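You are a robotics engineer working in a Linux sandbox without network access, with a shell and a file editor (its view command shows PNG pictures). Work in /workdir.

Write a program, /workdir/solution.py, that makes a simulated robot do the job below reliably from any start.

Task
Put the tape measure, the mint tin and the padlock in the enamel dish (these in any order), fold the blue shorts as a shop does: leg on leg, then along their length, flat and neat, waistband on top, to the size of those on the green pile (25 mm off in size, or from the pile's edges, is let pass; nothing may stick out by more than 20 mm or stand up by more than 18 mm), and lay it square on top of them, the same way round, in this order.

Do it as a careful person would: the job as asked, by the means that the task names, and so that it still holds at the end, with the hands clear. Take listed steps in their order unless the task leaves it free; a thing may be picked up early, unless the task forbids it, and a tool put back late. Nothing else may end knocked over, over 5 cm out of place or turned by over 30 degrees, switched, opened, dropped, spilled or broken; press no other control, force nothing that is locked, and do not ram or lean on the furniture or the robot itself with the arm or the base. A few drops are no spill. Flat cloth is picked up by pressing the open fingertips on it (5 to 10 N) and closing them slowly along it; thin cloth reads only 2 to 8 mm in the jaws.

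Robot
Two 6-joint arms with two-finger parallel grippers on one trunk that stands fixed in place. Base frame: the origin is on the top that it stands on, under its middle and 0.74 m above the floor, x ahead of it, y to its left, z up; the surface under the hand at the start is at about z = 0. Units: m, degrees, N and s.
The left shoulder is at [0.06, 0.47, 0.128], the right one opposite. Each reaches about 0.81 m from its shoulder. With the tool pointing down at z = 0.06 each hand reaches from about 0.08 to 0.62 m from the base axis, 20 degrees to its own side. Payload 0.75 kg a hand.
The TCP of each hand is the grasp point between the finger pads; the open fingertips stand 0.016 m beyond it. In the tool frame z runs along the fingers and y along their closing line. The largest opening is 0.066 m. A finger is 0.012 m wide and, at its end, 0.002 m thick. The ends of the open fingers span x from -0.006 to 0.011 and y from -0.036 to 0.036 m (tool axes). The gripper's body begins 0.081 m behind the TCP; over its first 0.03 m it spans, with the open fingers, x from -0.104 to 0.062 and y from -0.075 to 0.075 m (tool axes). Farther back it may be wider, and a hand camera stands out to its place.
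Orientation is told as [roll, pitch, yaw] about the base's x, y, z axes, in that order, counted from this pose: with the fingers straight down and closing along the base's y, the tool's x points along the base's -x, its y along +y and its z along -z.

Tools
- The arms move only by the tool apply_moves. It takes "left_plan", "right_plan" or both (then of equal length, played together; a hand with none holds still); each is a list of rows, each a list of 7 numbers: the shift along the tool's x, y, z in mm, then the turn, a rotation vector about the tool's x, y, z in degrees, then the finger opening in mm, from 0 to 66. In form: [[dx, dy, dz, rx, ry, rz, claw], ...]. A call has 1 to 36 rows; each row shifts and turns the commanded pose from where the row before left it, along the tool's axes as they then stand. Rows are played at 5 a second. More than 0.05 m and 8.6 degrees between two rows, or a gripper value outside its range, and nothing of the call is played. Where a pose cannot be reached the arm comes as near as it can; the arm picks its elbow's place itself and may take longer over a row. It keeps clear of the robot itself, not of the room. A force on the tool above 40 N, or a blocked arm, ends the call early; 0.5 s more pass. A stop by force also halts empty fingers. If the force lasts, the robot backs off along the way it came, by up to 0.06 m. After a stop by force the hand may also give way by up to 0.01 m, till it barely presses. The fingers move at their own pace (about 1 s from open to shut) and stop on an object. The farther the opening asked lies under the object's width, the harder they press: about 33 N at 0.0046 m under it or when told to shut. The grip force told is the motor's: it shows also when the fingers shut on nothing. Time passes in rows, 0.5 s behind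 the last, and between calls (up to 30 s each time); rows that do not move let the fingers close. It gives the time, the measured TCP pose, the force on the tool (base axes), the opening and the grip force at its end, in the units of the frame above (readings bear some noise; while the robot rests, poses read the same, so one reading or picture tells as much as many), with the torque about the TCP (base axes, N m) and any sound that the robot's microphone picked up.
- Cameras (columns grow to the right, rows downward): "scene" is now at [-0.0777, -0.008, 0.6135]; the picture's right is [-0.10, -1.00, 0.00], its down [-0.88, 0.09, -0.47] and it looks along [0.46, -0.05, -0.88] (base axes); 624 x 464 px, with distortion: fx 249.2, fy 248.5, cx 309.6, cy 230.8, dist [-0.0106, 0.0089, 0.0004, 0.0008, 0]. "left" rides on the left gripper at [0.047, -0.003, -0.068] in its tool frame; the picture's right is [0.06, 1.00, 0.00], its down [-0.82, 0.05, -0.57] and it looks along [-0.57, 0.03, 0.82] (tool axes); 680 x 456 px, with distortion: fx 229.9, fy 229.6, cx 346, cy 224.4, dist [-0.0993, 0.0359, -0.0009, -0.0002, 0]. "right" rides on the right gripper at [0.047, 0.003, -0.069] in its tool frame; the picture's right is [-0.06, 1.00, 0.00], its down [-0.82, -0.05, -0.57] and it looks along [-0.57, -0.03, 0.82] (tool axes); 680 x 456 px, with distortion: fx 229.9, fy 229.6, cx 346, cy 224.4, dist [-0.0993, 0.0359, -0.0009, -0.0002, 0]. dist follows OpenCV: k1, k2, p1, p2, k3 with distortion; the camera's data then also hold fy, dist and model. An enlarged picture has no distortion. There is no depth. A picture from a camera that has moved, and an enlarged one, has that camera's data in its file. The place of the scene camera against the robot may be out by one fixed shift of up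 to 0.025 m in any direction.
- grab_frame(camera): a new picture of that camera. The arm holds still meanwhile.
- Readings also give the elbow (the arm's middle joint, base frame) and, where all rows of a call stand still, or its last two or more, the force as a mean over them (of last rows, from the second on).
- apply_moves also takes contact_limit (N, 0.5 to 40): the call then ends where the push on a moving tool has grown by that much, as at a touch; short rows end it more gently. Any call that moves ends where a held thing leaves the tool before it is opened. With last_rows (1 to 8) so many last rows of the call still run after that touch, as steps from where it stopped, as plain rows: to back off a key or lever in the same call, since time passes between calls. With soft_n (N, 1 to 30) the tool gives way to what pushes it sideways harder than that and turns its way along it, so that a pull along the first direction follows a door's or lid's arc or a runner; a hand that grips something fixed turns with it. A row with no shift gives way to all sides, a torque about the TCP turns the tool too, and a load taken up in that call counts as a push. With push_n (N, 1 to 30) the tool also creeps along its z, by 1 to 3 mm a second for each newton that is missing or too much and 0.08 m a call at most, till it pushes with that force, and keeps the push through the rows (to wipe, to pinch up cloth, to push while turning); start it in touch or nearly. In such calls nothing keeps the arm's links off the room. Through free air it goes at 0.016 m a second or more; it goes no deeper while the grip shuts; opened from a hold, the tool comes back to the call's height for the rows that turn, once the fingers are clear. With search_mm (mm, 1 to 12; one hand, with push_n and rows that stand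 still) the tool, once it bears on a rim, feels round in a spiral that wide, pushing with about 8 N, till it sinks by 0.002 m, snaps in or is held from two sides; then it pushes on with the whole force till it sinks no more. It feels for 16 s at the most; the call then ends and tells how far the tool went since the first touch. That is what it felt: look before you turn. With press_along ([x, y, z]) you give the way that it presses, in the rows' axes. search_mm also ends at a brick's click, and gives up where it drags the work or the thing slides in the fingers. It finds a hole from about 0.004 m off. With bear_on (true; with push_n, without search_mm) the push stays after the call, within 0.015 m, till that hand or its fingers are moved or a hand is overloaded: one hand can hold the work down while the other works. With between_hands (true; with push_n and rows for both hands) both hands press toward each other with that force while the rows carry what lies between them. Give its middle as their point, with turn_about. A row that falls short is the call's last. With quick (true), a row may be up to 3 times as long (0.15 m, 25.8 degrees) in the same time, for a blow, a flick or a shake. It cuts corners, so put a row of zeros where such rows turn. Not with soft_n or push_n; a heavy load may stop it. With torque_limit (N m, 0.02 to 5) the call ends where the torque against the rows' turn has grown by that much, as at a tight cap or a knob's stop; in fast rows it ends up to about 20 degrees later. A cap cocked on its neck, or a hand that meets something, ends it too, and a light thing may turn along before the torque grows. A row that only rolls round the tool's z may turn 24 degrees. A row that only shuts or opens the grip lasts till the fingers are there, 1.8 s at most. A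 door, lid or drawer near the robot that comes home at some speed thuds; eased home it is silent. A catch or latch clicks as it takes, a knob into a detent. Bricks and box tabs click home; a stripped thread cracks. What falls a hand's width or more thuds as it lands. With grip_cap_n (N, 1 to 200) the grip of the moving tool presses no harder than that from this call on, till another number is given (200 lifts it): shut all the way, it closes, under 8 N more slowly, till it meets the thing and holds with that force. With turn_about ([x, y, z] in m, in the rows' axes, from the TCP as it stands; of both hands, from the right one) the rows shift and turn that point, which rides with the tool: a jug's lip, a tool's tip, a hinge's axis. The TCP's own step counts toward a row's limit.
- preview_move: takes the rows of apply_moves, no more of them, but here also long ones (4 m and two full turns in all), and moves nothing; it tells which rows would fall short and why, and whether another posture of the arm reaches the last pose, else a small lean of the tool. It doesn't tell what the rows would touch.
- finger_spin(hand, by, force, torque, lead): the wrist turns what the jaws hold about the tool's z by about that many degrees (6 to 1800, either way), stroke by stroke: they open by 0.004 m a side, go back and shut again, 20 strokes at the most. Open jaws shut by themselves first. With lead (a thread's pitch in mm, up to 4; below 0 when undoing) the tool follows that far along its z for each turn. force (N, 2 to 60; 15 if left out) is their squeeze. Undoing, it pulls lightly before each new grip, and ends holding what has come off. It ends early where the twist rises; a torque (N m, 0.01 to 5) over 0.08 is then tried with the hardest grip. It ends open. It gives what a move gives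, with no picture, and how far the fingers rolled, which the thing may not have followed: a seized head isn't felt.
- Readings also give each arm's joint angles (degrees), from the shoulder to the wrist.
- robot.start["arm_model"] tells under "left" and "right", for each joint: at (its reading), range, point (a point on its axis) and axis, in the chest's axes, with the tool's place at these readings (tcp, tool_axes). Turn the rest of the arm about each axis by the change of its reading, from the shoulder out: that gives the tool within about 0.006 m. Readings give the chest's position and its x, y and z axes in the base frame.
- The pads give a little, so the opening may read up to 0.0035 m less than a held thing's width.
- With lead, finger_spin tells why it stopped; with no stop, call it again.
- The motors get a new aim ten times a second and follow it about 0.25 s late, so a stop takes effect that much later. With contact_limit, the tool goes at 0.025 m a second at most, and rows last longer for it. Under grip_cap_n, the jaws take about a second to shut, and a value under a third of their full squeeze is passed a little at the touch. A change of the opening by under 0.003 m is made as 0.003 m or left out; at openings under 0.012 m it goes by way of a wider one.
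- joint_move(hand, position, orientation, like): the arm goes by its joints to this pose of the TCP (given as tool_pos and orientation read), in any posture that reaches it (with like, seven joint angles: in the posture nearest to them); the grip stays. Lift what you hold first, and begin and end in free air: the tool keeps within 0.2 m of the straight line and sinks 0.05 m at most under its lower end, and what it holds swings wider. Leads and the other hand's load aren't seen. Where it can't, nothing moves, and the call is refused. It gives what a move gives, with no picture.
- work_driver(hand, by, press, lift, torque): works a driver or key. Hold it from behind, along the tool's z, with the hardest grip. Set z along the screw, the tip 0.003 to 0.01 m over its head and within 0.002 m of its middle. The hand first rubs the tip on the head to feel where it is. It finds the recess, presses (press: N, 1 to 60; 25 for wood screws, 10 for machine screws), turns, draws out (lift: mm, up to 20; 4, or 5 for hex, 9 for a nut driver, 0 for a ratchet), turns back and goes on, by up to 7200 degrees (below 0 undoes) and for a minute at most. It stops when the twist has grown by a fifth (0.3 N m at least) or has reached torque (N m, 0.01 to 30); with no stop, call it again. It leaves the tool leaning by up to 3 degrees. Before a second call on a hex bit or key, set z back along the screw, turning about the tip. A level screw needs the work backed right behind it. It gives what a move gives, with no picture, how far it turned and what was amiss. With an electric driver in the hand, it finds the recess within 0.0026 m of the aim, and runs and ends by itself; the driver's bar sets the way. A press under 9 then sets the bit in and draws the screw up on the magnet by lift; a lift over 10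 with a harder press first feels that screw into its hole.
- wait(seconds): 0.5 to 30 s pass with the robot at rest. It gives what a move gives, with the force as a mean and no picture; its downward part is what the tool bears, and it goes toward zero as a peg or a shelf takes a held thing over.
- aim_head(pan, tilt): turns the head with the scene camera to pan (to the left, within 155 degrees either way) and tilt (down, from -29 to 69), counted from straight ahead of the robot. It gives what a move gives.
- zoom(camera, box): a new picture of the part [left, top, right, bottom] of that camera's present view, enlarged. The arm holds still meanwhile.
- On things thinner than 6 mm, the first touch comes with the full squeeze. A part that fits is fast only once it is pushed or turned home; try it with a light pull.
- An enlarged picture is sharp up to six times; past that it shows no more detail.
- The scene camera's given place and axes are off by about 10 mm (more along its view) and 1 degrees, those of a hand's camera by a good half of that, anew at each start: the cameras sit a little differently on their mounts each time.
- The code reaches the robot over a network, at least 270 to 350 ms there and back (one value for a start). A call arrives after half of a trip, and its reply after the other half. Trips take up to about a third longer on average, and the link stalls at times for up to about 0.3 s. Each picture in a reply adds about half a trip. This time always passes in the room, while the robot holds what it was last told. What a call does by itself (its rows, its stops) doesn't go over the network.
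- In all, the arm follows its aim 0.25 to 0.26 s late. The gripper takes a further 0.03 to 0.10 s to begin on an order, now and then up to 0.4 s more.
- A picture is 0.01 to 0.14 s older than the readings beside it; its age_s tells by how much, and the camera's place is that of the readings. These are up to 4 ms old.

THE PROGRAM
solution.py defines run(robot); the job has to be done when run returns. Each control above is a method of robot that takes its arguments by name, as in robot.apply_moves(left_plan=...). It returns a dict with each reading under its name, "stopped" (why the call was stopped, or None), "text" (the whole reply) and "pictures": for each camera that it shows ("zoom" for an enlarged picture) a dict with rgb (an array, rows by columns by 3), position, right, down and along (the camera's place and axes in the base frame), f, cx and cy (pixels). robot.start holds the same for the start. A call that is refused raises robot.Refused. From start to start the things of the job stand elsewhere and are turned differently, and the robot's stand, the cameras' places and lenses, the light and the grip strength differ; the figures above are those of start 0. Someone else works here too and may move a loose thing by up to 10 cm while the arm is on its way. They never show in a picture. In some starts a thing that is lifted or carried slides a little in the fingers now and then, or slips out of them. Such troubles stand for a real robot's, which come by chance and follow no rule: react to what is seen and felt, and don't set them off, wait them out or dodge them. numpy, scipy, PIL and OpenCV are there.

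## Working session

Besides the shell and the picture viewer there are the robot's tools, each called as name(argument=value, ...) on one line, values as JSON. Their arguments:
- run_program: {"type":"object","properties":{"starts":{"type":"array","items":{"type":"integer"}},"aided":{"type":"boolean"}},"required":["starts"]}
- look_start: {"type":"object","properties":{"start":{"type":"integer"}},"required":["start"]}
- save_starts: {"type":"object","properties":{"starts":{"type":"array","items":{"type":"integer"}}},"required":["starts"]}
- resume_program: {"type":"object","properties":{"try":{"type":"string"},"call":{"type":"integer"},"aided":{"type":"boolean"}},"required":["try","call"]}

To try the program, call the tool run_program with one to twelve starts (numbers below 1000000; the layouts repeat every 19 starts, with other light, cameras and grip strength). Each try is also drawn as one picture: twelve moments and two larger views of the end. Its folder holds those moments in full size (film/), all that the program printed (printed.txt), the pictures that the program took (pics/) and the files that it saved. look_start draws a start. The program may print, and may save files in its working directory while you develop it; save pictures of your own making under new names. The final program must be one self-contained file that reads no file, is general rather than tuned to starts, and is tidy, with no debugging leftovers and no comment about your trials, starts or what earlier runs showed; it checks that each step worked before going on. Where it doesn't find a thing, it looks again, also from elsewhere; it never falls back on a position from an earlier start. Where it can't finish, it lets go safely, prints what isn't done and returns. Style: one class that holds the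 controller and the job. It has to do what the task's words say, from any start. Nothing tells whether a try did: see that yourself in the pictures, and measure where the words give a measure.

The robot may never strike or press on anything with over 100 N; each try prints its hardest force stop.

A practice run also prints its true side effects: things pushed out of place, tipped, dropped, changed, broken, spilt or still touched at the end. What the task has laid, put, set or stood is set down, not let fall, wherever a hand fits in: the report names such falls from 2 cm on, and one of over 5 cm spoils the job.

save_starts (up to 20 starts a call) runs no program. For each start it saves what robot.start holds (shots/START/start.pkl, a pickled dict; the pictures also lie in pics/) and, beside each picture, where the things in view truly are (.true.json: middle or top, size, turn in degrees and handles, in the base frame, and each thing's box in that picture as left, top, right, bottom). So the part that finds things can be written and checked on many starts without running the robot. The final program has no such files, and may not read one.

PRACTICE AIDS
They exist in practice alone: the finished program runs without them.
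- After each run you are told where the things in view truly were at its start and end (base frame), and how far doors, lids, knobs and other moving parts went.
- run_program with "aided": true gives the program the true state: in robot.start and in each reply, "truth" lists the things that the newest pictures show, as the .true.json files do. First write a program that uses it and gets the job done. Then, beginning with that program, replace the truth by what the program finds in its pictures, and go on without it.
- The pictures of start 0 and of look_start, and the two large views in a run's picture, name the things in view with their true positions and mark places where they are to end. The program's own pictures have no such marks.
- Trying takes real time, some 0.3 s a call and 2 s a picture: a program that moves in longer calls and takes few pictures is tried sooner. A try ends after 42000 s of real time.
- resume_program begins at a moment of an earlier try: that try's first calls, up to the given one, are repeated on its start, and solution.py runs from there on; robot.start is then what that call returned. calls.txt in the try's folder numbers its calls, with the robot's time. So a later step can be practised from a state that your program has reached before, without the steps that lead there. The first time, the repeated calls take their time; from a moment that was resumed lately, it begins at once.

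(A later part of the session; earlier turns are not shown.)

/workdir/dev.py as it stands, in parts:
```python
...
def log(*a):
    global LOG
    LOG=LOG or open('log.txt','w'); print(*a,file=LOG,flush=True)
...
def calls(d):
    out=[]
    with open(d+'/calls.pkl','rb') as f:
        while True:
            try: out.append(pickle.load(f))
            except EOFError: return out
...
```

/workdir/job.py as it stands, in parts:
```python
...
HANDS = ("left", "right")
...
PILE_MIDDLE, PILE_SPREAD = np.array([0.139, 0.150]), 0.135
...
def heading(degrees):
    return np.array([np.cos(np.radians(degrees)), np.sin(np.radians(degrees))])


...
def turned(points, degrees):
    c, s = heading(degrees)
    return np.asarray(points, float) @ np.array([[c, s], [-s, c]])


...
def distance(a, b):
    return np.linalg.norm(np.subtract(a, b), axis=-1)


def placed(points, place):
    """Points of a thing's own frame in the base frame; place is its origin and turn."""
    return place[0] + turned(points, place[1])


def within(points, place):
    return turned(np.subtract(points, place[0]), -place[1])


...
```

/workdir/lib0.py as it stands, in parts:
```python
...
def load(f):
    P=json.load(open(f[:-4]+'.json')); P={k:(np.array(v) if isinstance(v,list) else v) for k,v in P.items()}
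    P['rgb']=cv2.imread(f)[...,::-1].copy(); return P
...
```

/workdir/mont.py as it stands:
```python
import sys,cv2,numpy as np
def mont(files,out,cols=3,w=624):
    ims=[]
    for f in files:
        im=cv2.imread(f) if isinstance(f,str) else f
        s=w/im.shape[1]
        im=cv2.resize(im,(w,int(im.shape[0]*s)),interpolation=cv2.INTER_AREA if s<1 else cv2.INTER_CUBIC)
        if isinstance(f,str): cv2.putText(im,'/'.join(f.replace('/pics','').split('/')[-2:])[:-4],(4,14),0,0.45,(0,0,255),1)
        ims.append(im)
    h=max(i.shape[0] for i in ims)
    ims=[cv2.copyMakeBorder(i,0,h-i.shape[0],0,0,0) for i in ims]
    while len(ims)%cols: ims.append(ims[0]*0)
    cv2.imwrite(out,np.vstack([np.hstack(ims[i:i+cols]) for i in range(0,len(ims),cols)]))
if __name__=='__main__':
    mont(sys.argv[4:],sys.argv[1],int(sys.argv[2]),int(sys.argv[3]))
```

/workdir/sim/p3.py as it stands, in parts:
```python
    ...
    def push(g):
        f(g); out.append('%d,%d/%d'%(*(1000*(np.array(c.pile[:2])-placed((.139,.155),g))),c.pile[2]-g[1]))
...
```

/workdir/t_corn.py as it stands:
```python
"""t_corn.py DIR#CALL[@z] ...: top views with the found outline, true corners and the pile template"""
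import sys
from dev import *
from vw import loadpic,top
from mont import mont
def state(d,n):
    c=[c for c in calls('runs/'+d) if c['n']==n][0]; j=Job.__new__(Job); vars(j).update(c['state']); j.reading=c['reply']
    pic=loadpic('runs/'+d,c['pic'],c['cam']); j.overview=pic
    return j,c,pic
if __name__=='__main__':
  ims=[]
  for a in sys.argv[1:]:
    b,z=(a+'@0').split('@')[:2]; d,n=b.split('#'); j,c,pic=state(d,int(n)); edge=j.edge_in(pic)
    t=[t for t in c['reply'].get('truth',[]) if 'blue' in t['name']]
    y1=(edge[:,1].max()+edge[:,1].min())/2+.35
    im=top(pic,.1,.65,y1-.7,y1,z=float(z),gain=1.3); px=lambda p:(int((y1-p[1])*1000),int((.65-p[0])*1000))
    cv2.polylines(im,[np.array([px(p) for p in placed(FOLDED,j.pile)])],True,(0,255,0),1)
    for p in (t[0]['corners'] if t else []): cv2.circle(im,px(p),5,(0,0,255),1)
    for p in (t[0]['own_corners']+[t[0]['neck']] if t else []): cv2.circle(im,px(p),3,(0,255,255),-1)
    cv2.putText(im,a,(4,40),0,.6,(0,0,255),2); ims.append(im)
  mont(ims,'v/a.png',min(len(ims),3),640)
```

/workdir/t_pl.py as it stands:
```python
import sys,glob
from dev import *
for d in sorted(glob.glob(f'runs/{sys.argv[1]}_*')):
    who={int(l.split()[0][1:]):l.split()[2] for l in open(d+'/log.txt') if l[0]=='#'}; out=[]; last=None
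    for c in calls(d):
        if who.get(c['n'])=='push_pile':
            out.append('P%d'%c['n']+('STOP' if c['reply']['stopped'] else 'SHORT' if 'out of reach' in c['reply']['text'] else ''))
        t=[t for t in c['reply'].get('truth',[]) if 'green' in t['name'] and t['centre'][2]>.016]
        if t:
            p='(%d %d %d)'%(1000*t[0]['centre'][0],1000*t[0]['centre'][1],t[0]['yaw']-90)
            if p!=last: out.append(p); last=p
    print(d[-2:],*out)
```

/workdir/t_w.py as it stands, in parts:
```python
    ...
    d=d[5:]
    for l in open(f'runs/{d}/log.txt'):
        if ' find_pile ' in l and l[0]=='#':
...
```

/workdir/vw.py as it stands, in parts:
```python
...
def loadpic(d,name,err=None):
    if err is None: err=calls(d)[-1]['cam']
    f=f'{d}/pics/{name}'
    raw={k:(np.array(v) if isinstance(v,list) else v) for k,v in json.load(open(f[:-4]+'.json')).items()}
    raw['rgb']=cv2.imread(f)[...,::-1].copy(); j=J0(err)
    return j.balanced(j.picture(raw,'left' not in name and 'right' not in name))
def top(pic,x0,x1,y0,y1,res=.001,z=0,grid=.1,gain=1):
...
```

```bash
cd /workdir && export OMP_NUM_THREADS=1; sed -i 's/for x in C\[i::-1\]/for x in C[i-1::-1]/' t_pl2.py; python t_pl2.py 026 029 032 033 | awk '{l=$(NF-4); if(l>100) print}' | sed -E 's/_start/\//; s/ +/ /g; s/\.//g'; python - <<'E'
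from dev import *
c=[c for c in calls('runs/033_start84') if c['n'] in(138,139)]
for x in c: print(x['reply']['text'][:330].replace('\n',' '),[t for t in x['reply']['truth'] if 'green' in t['name']][:1])
E
```

```text
026/0 25 spot [34 -6] [ 47 -11] yaw 15>-7 hand 15>1 len 116 tipdir 24 middir -1
026/0 32 spot [ 52 316] [ 78 338] yaw -7>24 hand -1>19 len 134 tipdir -25 middir 3
026/10 22 spot [232 1] [202 -6] yaw -22>2 hand -21>-1 len 170 tipdir -22 middir -11
026/10 29 spot [218 312] [221 324] yaw 2>-27 hand 9>-14 len 175 tipdir 20 middir -9
026/18 22 spot [ 46 -14] [ 85 -13] yaw 10>-5 hand 9>0 len 144 tipdir -2 middir -4
026/18 29 spot [ 89 306] [114 329] yaw -5>16 hand 2>16 len 141 tipdir -11 middir 3
026/4 22 spot [ 78 316] [128 309] yaw -15>-3 hand -7>-2 len 131 tipdir 1 middir -5
026/4 29 spot [ 73 -18] [92 -2] yaw -3>-17 hand -2>-14 len 141 tipdir 0 middir -7
026/5 22 spot [141 308] [190 303] yaw 5>-4 hand 13>-2 len 155 tipdir 36 middir 7
026/5 29 spot [160 -17] [163 -6] yaw -4>5 hand -2>6 len 134 tipdir -10 middir 1
026/7 22 spot [ 97 -15] [106 -12] yaw 4>1 hand 5>0 len 199 tipdir 0 middir 0
026/7 29 spot [132 310] [143 320] yaw 1>13 hand 7>12 len 195 tipdir 1 middir 8
029/62 160 spot [191 -1] [166 -0] yaw -12>5 hand -13>6 len 289 tipdir -7 middir -3
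032/62 141 spot [136 294] [146 311] yaw 5>-12 hand 6>-10 len 279 tipdir 19 middir 7
033/76 111 spot [147 -1] [109 -6] yaw 15>0 hand 16>0 len 130 tipdir 49 middir 13
033/76 203 spot [162 293] [158 308] yaw 0>-11 hand 0>-10 len 261 tipdir 1 middir -3
033/76 239 spot [126 -0] [172 3] yaw -11>18 hand -12>15 len 222 tipdir -39 middir -8
033/77 76 spot [65 -0] [91 -6] yaw 15>-4 hand 16>0 len 152 tipdir 15 middir 5
033/77 180 spot [121 303] [129 306] yaw -4>8 hand -3>8 len 146 tipdir -10 middir 0
033/78 73 spot [109 -0] [104 -0] yaw 9>2 hand 8>0 len 138 tipdir 12 middir 2
033/78 149 spot [125 310] [135 305] yaw 2>10 hand 0>8 len 139 tipdir 0 middir 4
033/79 150 spot [151 299] [166 307] yaw 3>-10 hand 1>-10 len 260 tipdir 11 middir 0
033/79 198 spot [158 -9] [175 1] yaw -10>6 hand -11>9 len 233 tipdir -17 middir -3
033/82 73 spot [124 -13] [115 -6] yaw 4>0 hand 5>0 len 110 tipdir 13 middir 3
033/82 158 spot [116 299] [122 295] yaw 0>4 hand 0>4 len 104 tipdir 2 middir 4
033/83 73 spot [112 -9] [106 -5] yaw 4>3 hand 5>0 len 204 tipdir 0 middir -1
033/83 171 spot [147 299] [143 304] yaw 3>4 hand 1>5 len 203 tipdir 1 middir 3
033/84 139 spot [116 303] [171 312] yaw -9>-16 hand -8>-11 len 236 tipdir 6 middir -11
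033/84 163 spot [123 -3] [121 2] yaw -13>-11 hand -11>-9 len 228 tipdir -19 middir -18
033/86 76 spot [209 4] [180 -7] yaw -22>0 hand -21>0 len 170 tipdir -22 middir -13
033/86 204 spot [155 296] [165 304] yaw 0>-9 hand 0>-9 len 261 tipdir 3 middir -3
033/86 240 spot [116 3] [110 10] yaw -9>-21 hand -10>-21 len 122 tipdir 4 middir -11
033/88 73 spot [48 4] [65 0] yaw 17>5 hand 17>3 len 133 tipdir 13 middir 6
033/88 159 spot [120 310] [120 318] yaw 5>19 hand 5>17 len 129 tipdir -4 middir 14
033/91 73 spot [79 -6] [91 -2] yaw 9>2 hand 8>0 len 157 tipdir 0 middir -3
033/91 151 spot [ 18 -481] [ 224 -142] yaw 2>2 hand -47>-16 len 396 tipdir -29 middir -90
033/91 156 spot [138 298] [141 306] yaw 2>9 hand 0>9 len 149 tipdir -6 middir 0
time: 258.6 left_tool_pos: [0.3678, 0.7482, 0.0213] left_orientation: [0.7, 22.3, 75.2] left_contact_force: [-0.4, -0.1, 1.6] left_torque: [-0.01, 0.05, 0.06] left_grip_width: 0.0655 left_grasp_force: 0.1 left_joint angles: [-46.8, 33.6, 0.0, 84.0, 9.9, 82.7, 25.2] left_elbow: [0.2079, 0.6271, 0.3451] right_tool_pos: [0.3015, -0 [{'name': 'folded green shorts', 'centre': [0.362, 0.572, 0.008], 'size': [0.317, 0.278, 0.016], 'yaw': 81.0, 'tilt': 0, 'foot_top_z': [-0.003, 0.018]}]
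time: 262.7 left_tool_pos: [0.3666, 0.5168, 0.0389] left_orientation: [1.1, 22.6, 71.8] left_contact_force: [-1.3, -1.5, -0.7] left_torque: [-0.02, -0.03, 0.09] left_grip_width: 0.0655 left_grasp_force: 0.1 left_joint angles: [-19.5, 11.8, 0.0, 116.6, 18.3, 67.9, 42.6] left_elbow: [0.1731, 0.5102, 0.4101] right_tool_pos: [0.3013 [{'name': 'folded green shorts', 'centre': [0.286, 0.343, 0.008], 'size': [0.317, 0.278, 0.016], 'yaw': 74.0, 'tilt': 0, 'foot_top_z': [-0.003, 0.018]}]
```

```bash
cd /workdir && export OMP_NUM_THREADS=1; cat > t_pl3.py <<'E'
from dev import *
import math
D=[d for d in pickle.load(open('v/push.pkl','rb')) if .1<distance(d[2][0][0],d[2][-1][0])<.35 and distance(d[0][0],d[1][0])>.03]
def simulate(a,path,cone,rho,cx,cy,slant,yl,yr):
    c=placed((cx,cy),a); x,y,th=c[0],c[1],math.radians(a[1]); left=within(path[0][0],a)[1]>.1
    nb=math.radians(-90-slant if left else 90); p0=(np.array((.17,yl) if left else (.139,yr))-(cx,cy))@heading(math.degrees(nb)); cone=math.radians(cone)
    for (p,u),(q,v) in zip(path,path[1:]):
        N=int(distance(p,q)/.001)+1
        for t in np.arange(1,N+1)/N:
            for sg in(-.033,.033):
                f0,f1=p+sg*u,q+sg*v; vx,vy=f1-f0; ax,ay=f0[0]+t*vx-x,f0[1]+t*vy-y; n=nb+th; nx,ny=math.cos(n),math.sin(n); d=ax*nx+ay*ny-p0
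                if d>0:
                    px,py=-ay,ax; k=(px*vx+py*vy)/(rho**2+px*px+py*py); g=math.atan2(vy-k*py,vx-k*px)-n; g=n+max(-cone,min(cone,(g+math.pi)%(2*math.pi)-math.pi))
                    fx,fy=math.cos(g),math.sin(g); w=(px*fx+py*fy)/rho**2; s=d/(nx*(fx+w*px)+ny*(fy+w*py)); x+=s*fx; y+=s*fy; th+=s*w
    return np.array([x,y])-turned((cx,cy),math.degrees(th)),math.degrees(th)
def res(P):
    out=[]
    for a,b,path in D:
        e=simulate(a,path,*P); out.append([*(placed(PILE_MIDDLE,e)-placed(PILE_MIDDLE,b))*1000,2*(e[1]-b[1])])
    return np.ravel(out)
if __name__=='__main__':
  for c0 in(8,25):
    f=least_squares(res,[c0,.135,.139,.15,7,.305,-.003],x_scale=[5,.01,.01,.01,3,.005,.005],diff_step=.02,loss='soft_l1',f_scale=5,max_nfev=15); print(f.x,f.cost,np.sqrt((f.fun.reshape(-1,3)**2).mean(0)),abs(f.fun.reshape(-1,3)).max(0))
  print(f.fun.reshape(-1,3).round().astype(int).tolist())
E
time python t_pl3.py
```

```text
[ 8.0157  0.1189  0.1293  0.1477  7.3008  0.3062 -0.0026] 1577.2893126104839 [9.7886 6.7361 4.5827] [25.5774 17.0647 11.6125]
[ 8.0082  0.1189  0.1293  0.1477  7.3048  0.3062 -0.0026] 1577.27997498519 [9.7865 6.7351 4.5864] [25.573  17.062  11.6245]
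[[-4, 3, 12], [3, 13, -8], [-18, -1, -1], [15, 7, 10], [-1, -5, 9], [7, 17, 2], [8, -4, 1], [7, 2, 4], [8, -3, 2], [2, -4, 3], [-3, -10, -3], [3, 10, 0], [-17, -1, 4], [-21, 9, 3], [-6, -3, 0], [-3, 1, 1], [0, 7, -5], [6, -1, 6], [5, -5, 1], [-3, 1, -4], [0, -7, -3], [-6, 2, -2], [6, 3, 6], [-1, -3, -1], [-4, -17, 0], [-11, -4, -5], [-1, -6, 3], [26, -5, 8], [-20, 8, 3], [-17, -4, 0], [0, -3, -2], [8, 10, -2], [7, 1, -5], [-9, 3, -3], [-8, -1, -4], [3, -4, 0]]
real	0m19.671s
user	0m19.573s
sys	0m0.080s
```

```bash
cd /workdir && export OMP_NUM_THREADS=1; cat > t_round.py <<'E'
"""t_round.py RUN COLS START[:first[:last]]..: spreading rounds; red=W, yellow=H, green=grips"""
import sys,re
from t_corn import *
ims=[]; cols=int(sys.argv[2])
for a in sys.argv[3:]:
    s,f,l=(a.split(':')+['',''])[:3]; d=f'{sys.argv[1]}_start{s}'; L=open(f'runs/{d}/log.txt').read().split('\n'); C={c['n']:c for c in calls('runs/'+d)}
    idx=[i for i,x in enumerate(L) if x.startswith('  area')]+[len(L)]
    for i,k in list(zip(idx,idx[1:]))[int(f or 1):int(l or 99)]:
        n=int(L[i-1].split()[0][1:]); c=C[n]; pic=loadpic('runs/'+d,c['pic'],c['cam']); im=top(pic,.05,.65,-.33,.42,z=.005,gain=1.4); px=lambda p:(int((.42-p[1])*1000),int((.65-p[0])*1000))
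        t=[t for t in c['reply']['truth'] if 'blue' in t['name']][0]
        for q,p in enumerate(t['own_corners']): cv2.circle(im,px(p),9,(0,255,255) if q<2 else (0,0,255),-1)
        for x in L[i:k]:
            m=re.match(r'#(\d+) \S+ pinch (\w) .*w=([\d.]+)',x)
            if m and float(m[3])<25:
                h={'l':'left','r':'right'}[m[2]]; p,R=C[int(m[1])]['aim'][h]; cv2.circle(im,px(p+TIP*R[:,2]),13,(0,255,0) if float(m[3])>.3 else (255,0,255),3)
        txt=' '.join(x.split(None,1)[1] for x in L[i:k] if x.startswith(('  span','  hold')))
        cv2.putText(im,f'{s}#{n} '+txt.replace('drop ','').replace('0.','.'),(4,36),0,1.3,(0,0,255),3); ims.append(im)
mont(ims,'v/a.png',cols,1980//cols)
E
python t_round.py 033 6 80 82 88 77:5 78:4 83:4 90:5 91:4
```

```text
(no output)
```

View /workdir/v/a.png

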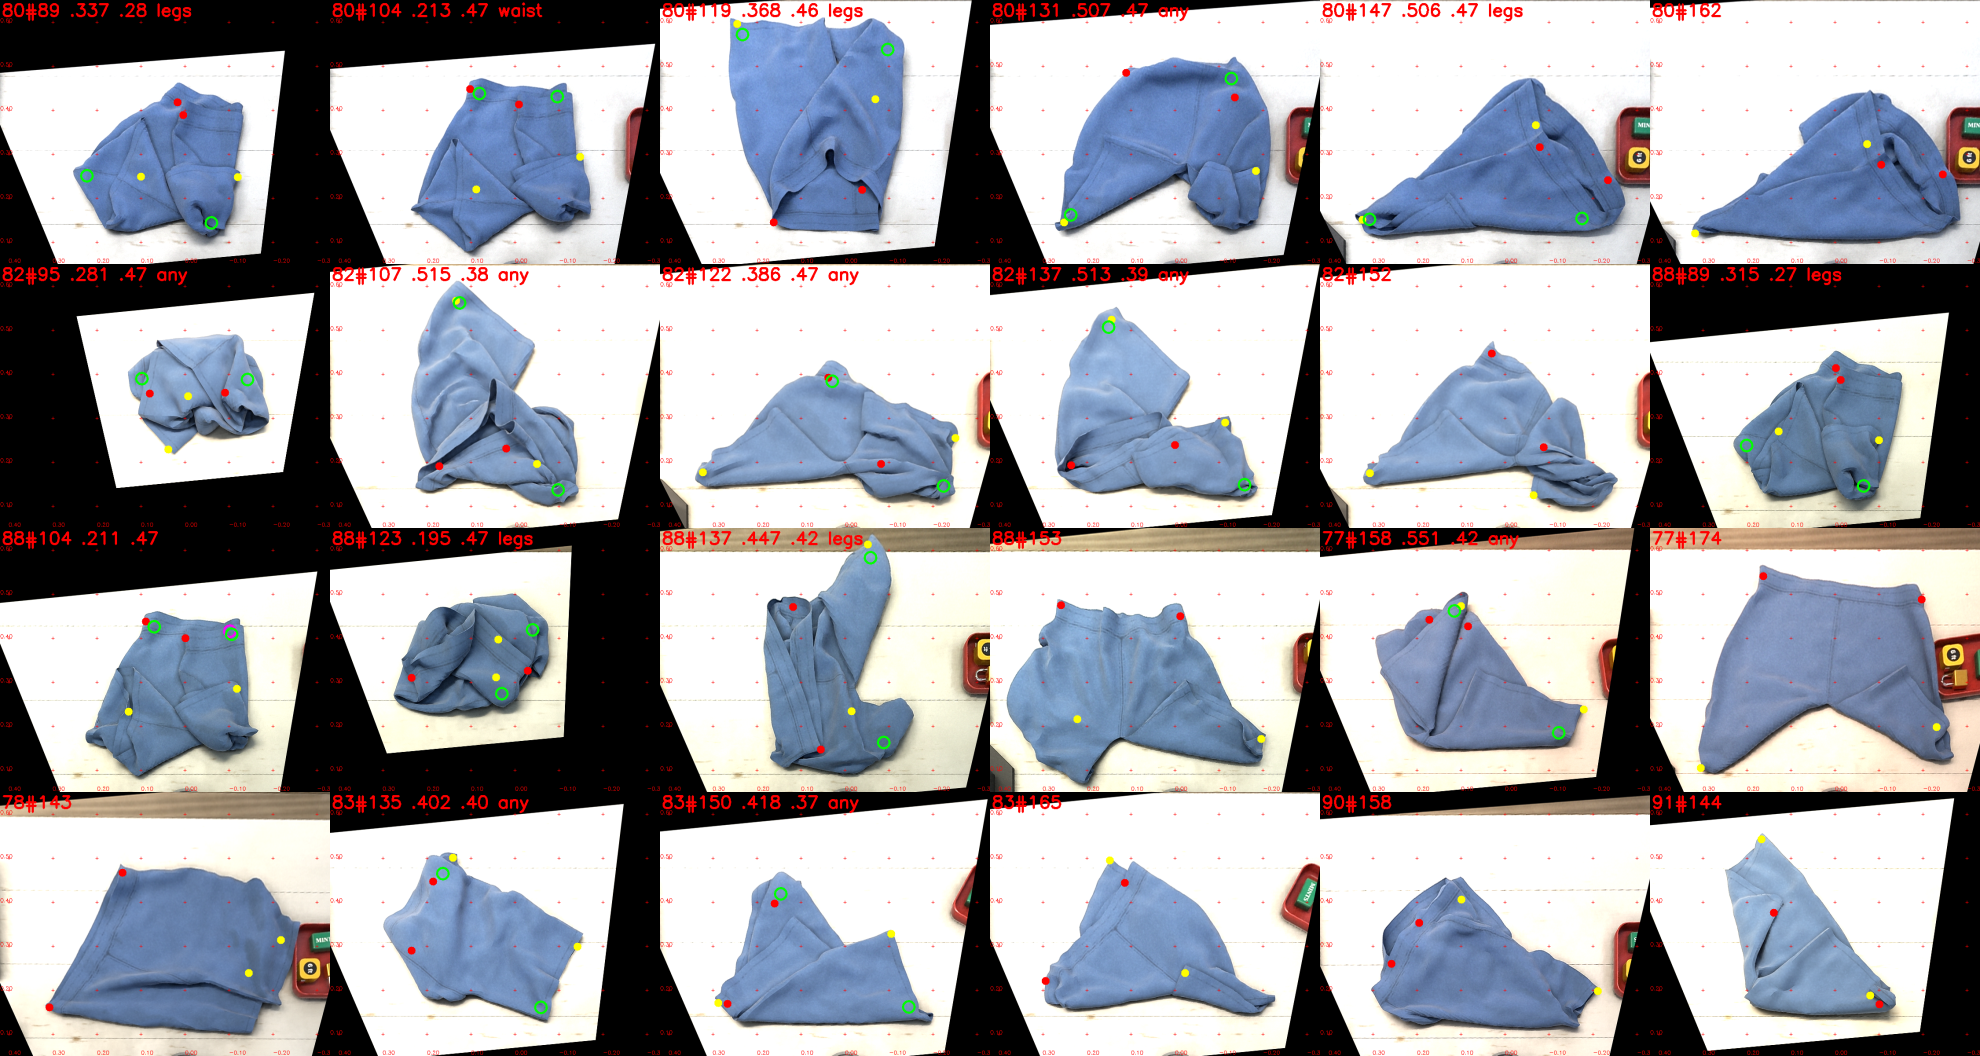

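```bash
cd /workdir && export OMP_NUM_THREADS=1; cat > t_holds.py <<'E'
import sys,glob,re
from dev import *
for d in sorted(sum([glob.glob(f'runs/{a}_*') for a in sys.argv[1:]],[])):
    C={c['n']:c for c in calls(d)}; out=[]
    for l in open(d+'/log.txt'):
        if l.startswith('  area'): out.append('|%d'%(100*float(l.split()[1])))
        if l.startswith('  hold'): out.append(l.split()[1][0])
        m=re.match(r'#(\d+) hang \d+_scene',l)
        if m:
            c=C[int(m[1])]; t=[t for t in c['reply']['truth'] if 'blue' in t['name']]
            if not t: continue
            s=[]
            for h in HANDS:
                p=np.array(c['reply'][h+'_tool_pos']); e=distance(t[0]['own_corners'],p); k=np.argmin(e)
                s.append(('HhwW'[k] if e[k]<.075 else '-')+'%.0f'%(1000*c['reply'][h+'_grip_width']))
            out.append(''.join(s)+'/%d'%(100*distance(*[c['reply'][h+'_tool_pos'] for h in HANDS])))
    print(d[5:8],d[-2:],' '.join(out))
E
python t_holds.py 015 033; python t_round.py 033 6 76:0:4 77:0:3 78:0:2 79:0:3 83:0:2 84:0:2 86:0:2 90:0:3 91:0:2 80:0:1
```

```text
Traceback (most recent call last):
  File "/workdir/t_holds.py", line 14, in <module>
    p=np.array(c['reply'][h+'_tool_pos']); e=distance(t[0]['own_corners'],p); k=np.argmin(e)
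               ~~~~~~~~~~^^^^^^^^^^^^^^^
KeyError: 'left_tool_pos'
```

View /workdir/v/a.png

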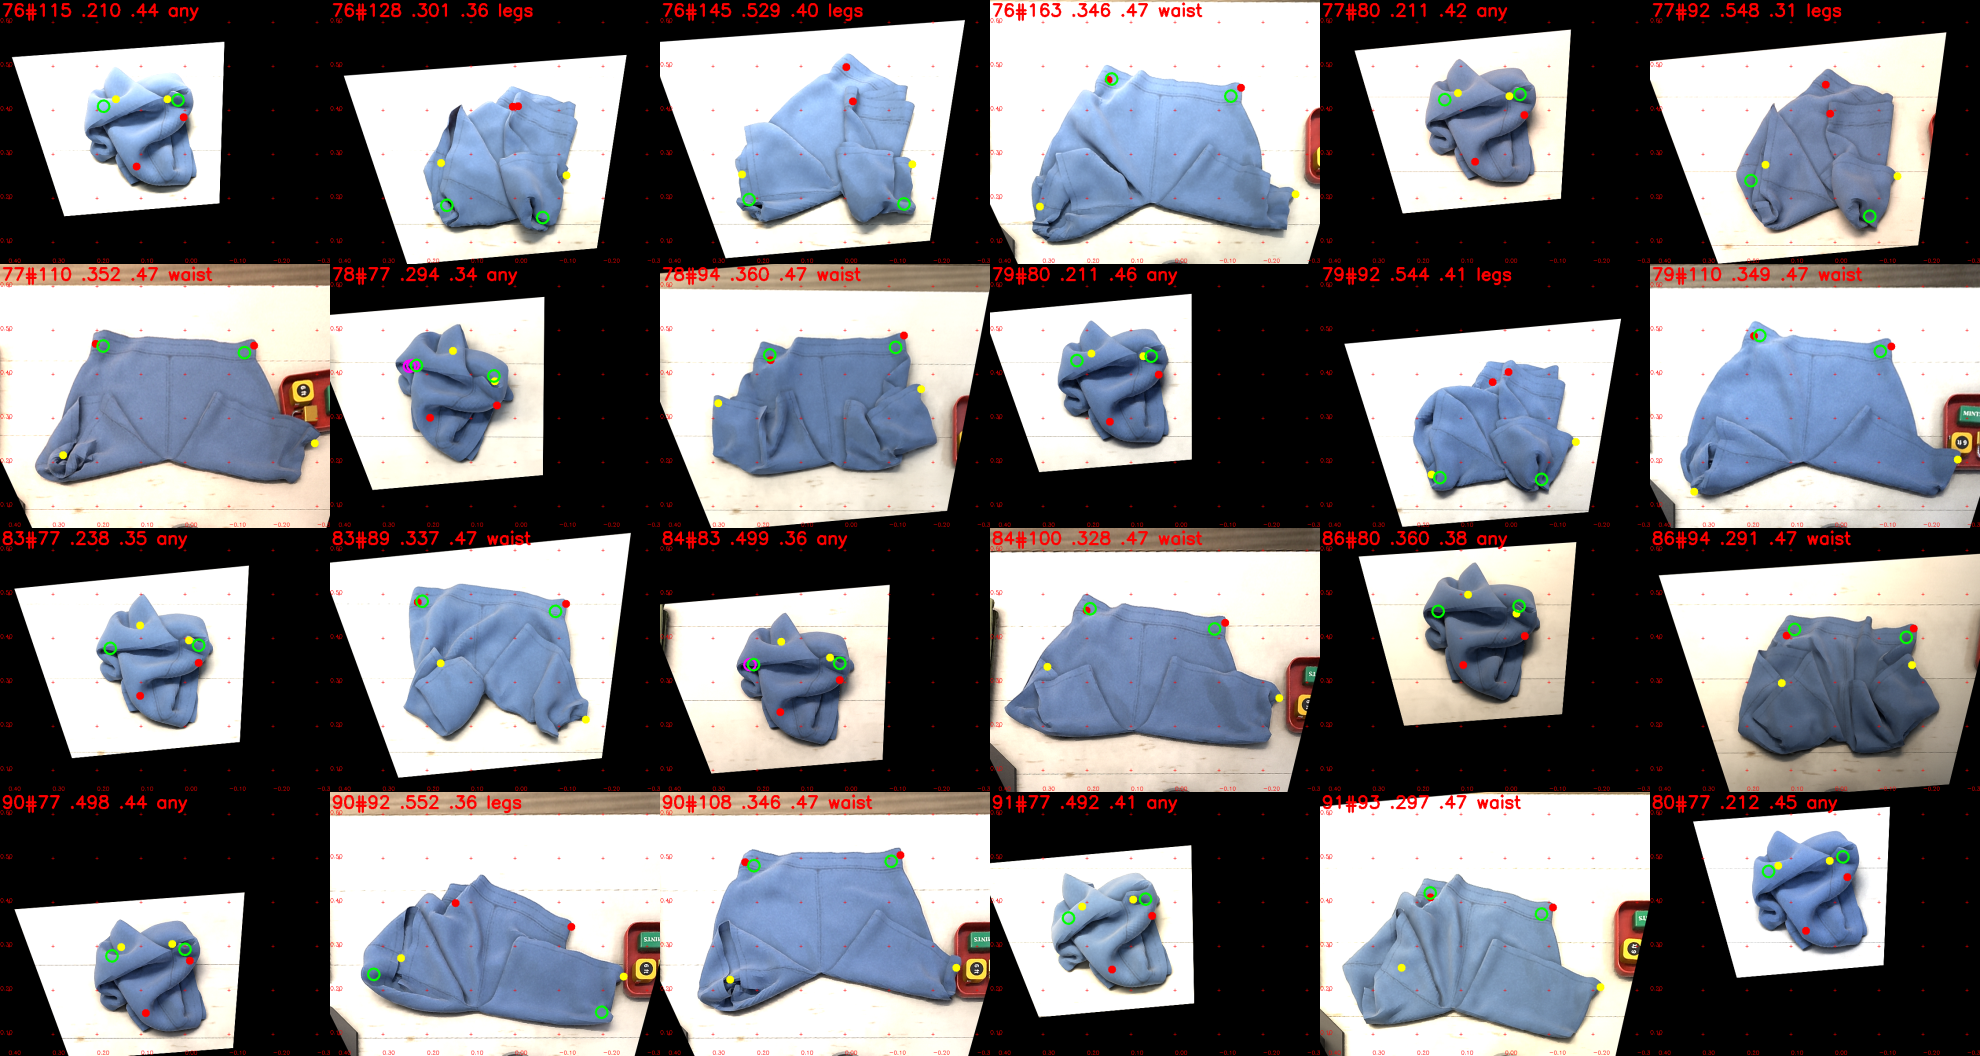

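```bash
cd /workdir && wc -l src/*.py && cat src/10_head.py
```

```text
  215 src/10_head.py
  223 src/20_ctrl.py
  160 src/30_things.py
  531 src/40_cloth.py
    3 src/90_run.py
 1132 total
"""Put three small things in the dish, then spread, fold and stack the blue shorts."""
from collections import namedtuple
from itertools import product

import cv2
import numpy as np
from scipy import ndimage
from scipy.optimize import least_squares
from scipy.spatial import cKDTree
from scipy.spatial.transform import Rotation as Rot

HANDS = ("left", "right")
SIDE = {"left": 1, "right": -1}
OTHER = {"left": "right", "right": "left"}
SHOULDER = {h: np.array([0.06, 0.47 * SIDE[h], 0.128]) for h in HANDS}
UPPER_ARM, FOREARM, WRIST, FARTHEST = 0.3058, 0.300, 0.200, 0.783
FINGERS_DOWN = np.diag([-1.0, 1.0, -1.0])
TIP = 0.016
UP = np.array([0.0, 0.0, 1.0])
ROW_S = 0.2
# The part of the table that the camera's own post hides.
POST = [(0.06, 0.05, 0), (0.06, -0.05, 0), (-0.14, -0.10, 0), (-0.14, 0.10, 0)]
REST_POSTURE = {"left": [-49, -20, 0, 110, 0, 92, -80], "right": [-11, -19, 0, 97, 0, 103, -42]}

# Colour, size (across the grip, along it, height) and corner radius.
DISH_SIZE, DISH_FLOOR = (0.160, 0.125, 0.025), 0.004
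LOOKS = {
    "padlock": ("yellow", (0.036, 0.032, 0.016), 0.003),
    "mint tin": ("mint", (0.036, 0.058, 0.018), 0.005),
    "tape measure": ("yellow", (0.046, 0.046, 0.020), 0.012),
    "dish": ("red", DISH_SIZE, 0.025),
}
# Places in the dish: along it, across it, and the direction of the grip.
SLOTS = {"padlock": (-0.016, -0.027, 90), "mint tin": (0.041, 0.0, 0), "tape measure": (-0.030, 0.024, 0)}

# Outlines of the shorts, counted from the middle of the waist: along the legs, and to the left.
LENGTH = 0.48
SIDE_SEAM = np.array([(0, 0.187), (0.045, 0.187), (0.085, 0.212), (0.16, 0.244), (0.22, 0.263),
                      (0.278, 0.278), (0.36, 0.293), (LENGTH, 0.308)])
INSEAM = np.array([(LENGTH, 0.05), (0.29, 0)])
LEG_ON_LEG = np.vstack([SIDE_SEAM, INSEAM, (0, 0)])
FLAT = np.vstack([LEG_ON_LEG[:-1], LEG_ON_LEG[-3::-1] * (1, -1)])
FOLDED_LENGTH = 0.278
FOLDED = np.array([(0, 0), (0, 0.193), (0.045, 0.193), (0.083, 0.212), (0.088, 0.315), (0.22, 0.298),
                   (FOLDED_LENGTH, 0.280), (FOLDED_LENGTH, 0)])
PILE_TOP = 0.032
EDGE_STEP = 0.004
FOLD_AT, ABOVE_HEM = 0.260, 0.045
# How far a hand follows its outer finger while they close on an edge.
CLOSING_SHIFT = 0.013
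# The pile's middle, how far from there its weight rests, and the stretches of its sides that can be pushed.
PILE_MIDDLE, PILE_SPREAD = np.array([0.139, 0.150]), 0.135
PILE_RIGHT, PILE_LEFT = np.array([(0.055, 0), (0.223, 0)]), np.array([(0.230, 0.297), (0.125, 0.310)])
# Places of the pile: clear of the spread shorts, and within reach of both hands.
PILE_ASIDE, PILE_AT_HAND = (np.array([0.221, 0.430]), 0), (np.array([0.182, 0.198]), -10)
# The way of the second fold onto the pile, hems first: along the pile, and above it.
LANDING = [[(0.0, 0.29)], [(0.0, 0.22), (0.07, 0.15)], [(0.18, 0.09), (0.245, 0.045)]]
# Where the hands end when they lay the shorts out.
NEAR, WAIST_AT, SPREAD_LANE, FOLDING_LANE = 0.135, 0.122, 0.04, 0.09
# The pull that stretches them, how fast each newton of it parts the hands, and the widest hold.
TENSION, CREEP, WIDEST = 7, 0.0056, 0.56

# What the jaws read at the least on one layer of cloth, and on both legs.
ONE_LAYER, BOTH_LEGS = 0.0003, 0.0028

# Where to pinch, the hand's turn, its opening, the side of the fingers on which the cloth lies (0 for both),
# and how much cloth it has to catch.
Grip = namedtuple("Grip", "point yaw opening side least", defaults=[54, 0, ONE_LAYER])


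class Unfinished(Exception):
    """A step of the job cannot be completed."""


class Setback(Exception):
    """A move with the cloth went wrong, and it has to be looked at again."""


def unit(v):
    v = np.asarray(v, float)
    return v / max(np.linalg.norm(v), 1e-12)


def heading(degrees):
    return np.array([np.cos(np.radians(degrees)), np.sin(np.radians(degrees))])


def bearing(v):
    return np.degrees(np.arctan2(v[1], v[0]))


def wrap(degrees, period=360):
    return (degrees + period / 2) % period - period / 2


def turned(points, degrees):
    c, s = heading(degrees)
    return np.asarray(points, float) @ np.array([[c, s], [-s, c]])


def at(xy, z):
    return np.array([xy[0], xy[1], z], float)


def tool_axes(yaw, lean=0.0, toward=0.0):
    """Fingers down and turned by yaw, then leaned so that they point toward a bearing."""
    axis = at(heading(toward - 90), 0)
    turn = Rot.from_rotvec(np.radians(lean) * axis) * Rot.from_euler("z", yaw, degrees=True)
    return turn.as_matrix() @ FINGERS_DOWN


def project(pic, points):
    local = (np.reshape(points, (-1, 3)) - pic["position"]) @ pic["axes"].T
    flat = local[:, :2] / np.maximum(local[:, 2:], 1e-3)
    r2 = np.minimum((flat ** 2).sum(1, keepdims=True), 9)
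    return flat * (1 + pic["dist"][0] * r2 + pic["dist"][1] * r2 ** 2) * pic["focal"] + pic["centre"]


def on_plane(pic, pixels, z=0.0):
    """Where the rays through these pixels meet the level z."""
    bent = flat = (np.reshape(pixels, (-1, 2)) - pic["centre"]) / pic["focal"]
    for _ in range(6):
        r2 = (flat ** 2).sum(1, keepdims=True)
        flat = bent / (1 + pic["dist"][0] * r2 + pic["dist"][1] * r2 ** 2)
    rays = np.c_[flat, np.ones(len(flat))] @ pic["axes"]
    return (pic["position"] + rays * ((z - pic["position"][2]) / rays[:, 2])[:, None])[:, :2]


def colour_mask(rgb, colour):
    """Pixels of a colour, in a picture that is balanced so that the table is white."""
    r, g, b = np.moveaxis(rgb + 0.02, -1, 0)
    rules = {
        "blue": lambda: (b > 1.33 * r) & (b > 1.12 * g),
        "red": lambda: (r > 1.7 * g) & (g < 1.45 * b),
        "yellow": lambda: (r > 1.9 * b) & (g > 1.5 * b) & (r > g),
        "mint": lambda: (g > 1.35 * r) & (g > 0.97 * b) & (b > r),
        "olive": lambda: (g > 1.17 * b) & (g > 1.02 * r) & (r > b),
        "table": lambda: (g > 0.55) & (abs(r - b) < 0.2 * g),
    }
    return cv2.morphologyEx(rules[colour]().astype(np.uint8), cv2.MORPH_OPEN, np.ones((3, 3)))


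def outlines(mask):
    """Outer contours of a mask, the largest first."""
    found = cv2.findContours(mask, cv2.RETR_EXTERNAL, cv2.CHAIN_APPROX_NONE)[0]
    return [c[:, 0] for c in sorted(found, key=cv2.contourArea, reverse=True) if len(c) > 12]


def area(points):
    return cv2.contourArea(np.float32(points))


def centroid(outline):
    moments = cv2.moments(np.float32(outline) * 1000)
    return np.array([moments["m10"], moments["m01"]]) / max(moments["m00"], 1) / 1000


def depth_in(outline, point):
    """How far a point lies inside an outline; negative outside it."""
    return cv2.pointPolygonTest(np.float32(outline), (float(point[0]), float(point[1])), True)


def distance(a, b):
    return np.linalg.norm(np.subtract(a, b), axis=-1)


def placed(points, place):
    """Points of a thing's own frame in the base frame; place is its origin and turn."""
    return place[0] + turned(points, place[1])


def within(points, place):
    return turned(np.subtract(points, place[0]), -place[1])


def resampled(outline):
    """An outline as evenly spaced points, counterclockwise."""
    closed = np.vstack([outline, outline[:1]])
    run = np.r_[0, np.cumsum(distance(closed[1:], closed[:-1]))]
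    points = np.array([np.interp(np.arange(0, run[-1], EDGE_STEP), run, c) for c in closed.T]).T
    return points if cv2.contourArea(np.float32(points), True) > 0 else points[::-1]


def inward(edge, span):
    """For each point of an edge, the direction into the shape."""
    chord = np.roll(edge, -span, 0) - np.roll(edge, span, 0)
    return turned(chord / np.maximum(distance(chord, 0), 1e-9)[:, None], 90)


def fit_shape(edge, shape):
    """The place of a shape that suits an edge best, and the widest gaps that remain."""
    model = resampled(shape)
    model_tree, edge_tree = cKDTree(model), cKDTree(edge)
    fits = []
    for yaw in (-30, 0, 30):
        place = centroid(edge) - turned(centroid(model), yaw), yaw
        for _ in range(16):
            (out, nearest), (back, seen) = model_tree.query(within(edge, place)), edge_tree.query(placed(model, place))
            gaps, own, real = np.r_[out, back], np.r_[model[nearest], model], np.r_[edge, edge[seen]]
            weight = 1 / (0.005 + gaps)
            own_mean, real_mean = weight @ own / weight.sum(), weight @ real / weight.sum()
            m = (own - own_mean).T * weight @ (real - real_mean)
            yaw = bearing((m[0, 0] + m[1, 1], m[0, 1] - m[1, 0]))
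            place = real_mean - turned(own_mean, yaw), yaw
        fits.append((gaps.mean(), place, np.percentile(gaps, 97)))
    return min(fits, key=lambda fit: fit[0])[1:]


def pushed(place, spot, goal):
    """The turn of the pile once a spot of it has been pushed straight to a goal."""
    arm, step = spot - PILE_MIDDLE, goal - placed(spot, place)
    trail = (arm @ arm + PILE_SPREAD ** 2) / np.linalg.norm(arm)
    lag = np.radians(wrap(bearing(step) - bearing(arm) - place[1]))
    return place[1] + np.degrees(lag - 2 * np.arctan(np.tan(lag / 2) * np.exp(-np.linalg.norm(step) / trail)))
```

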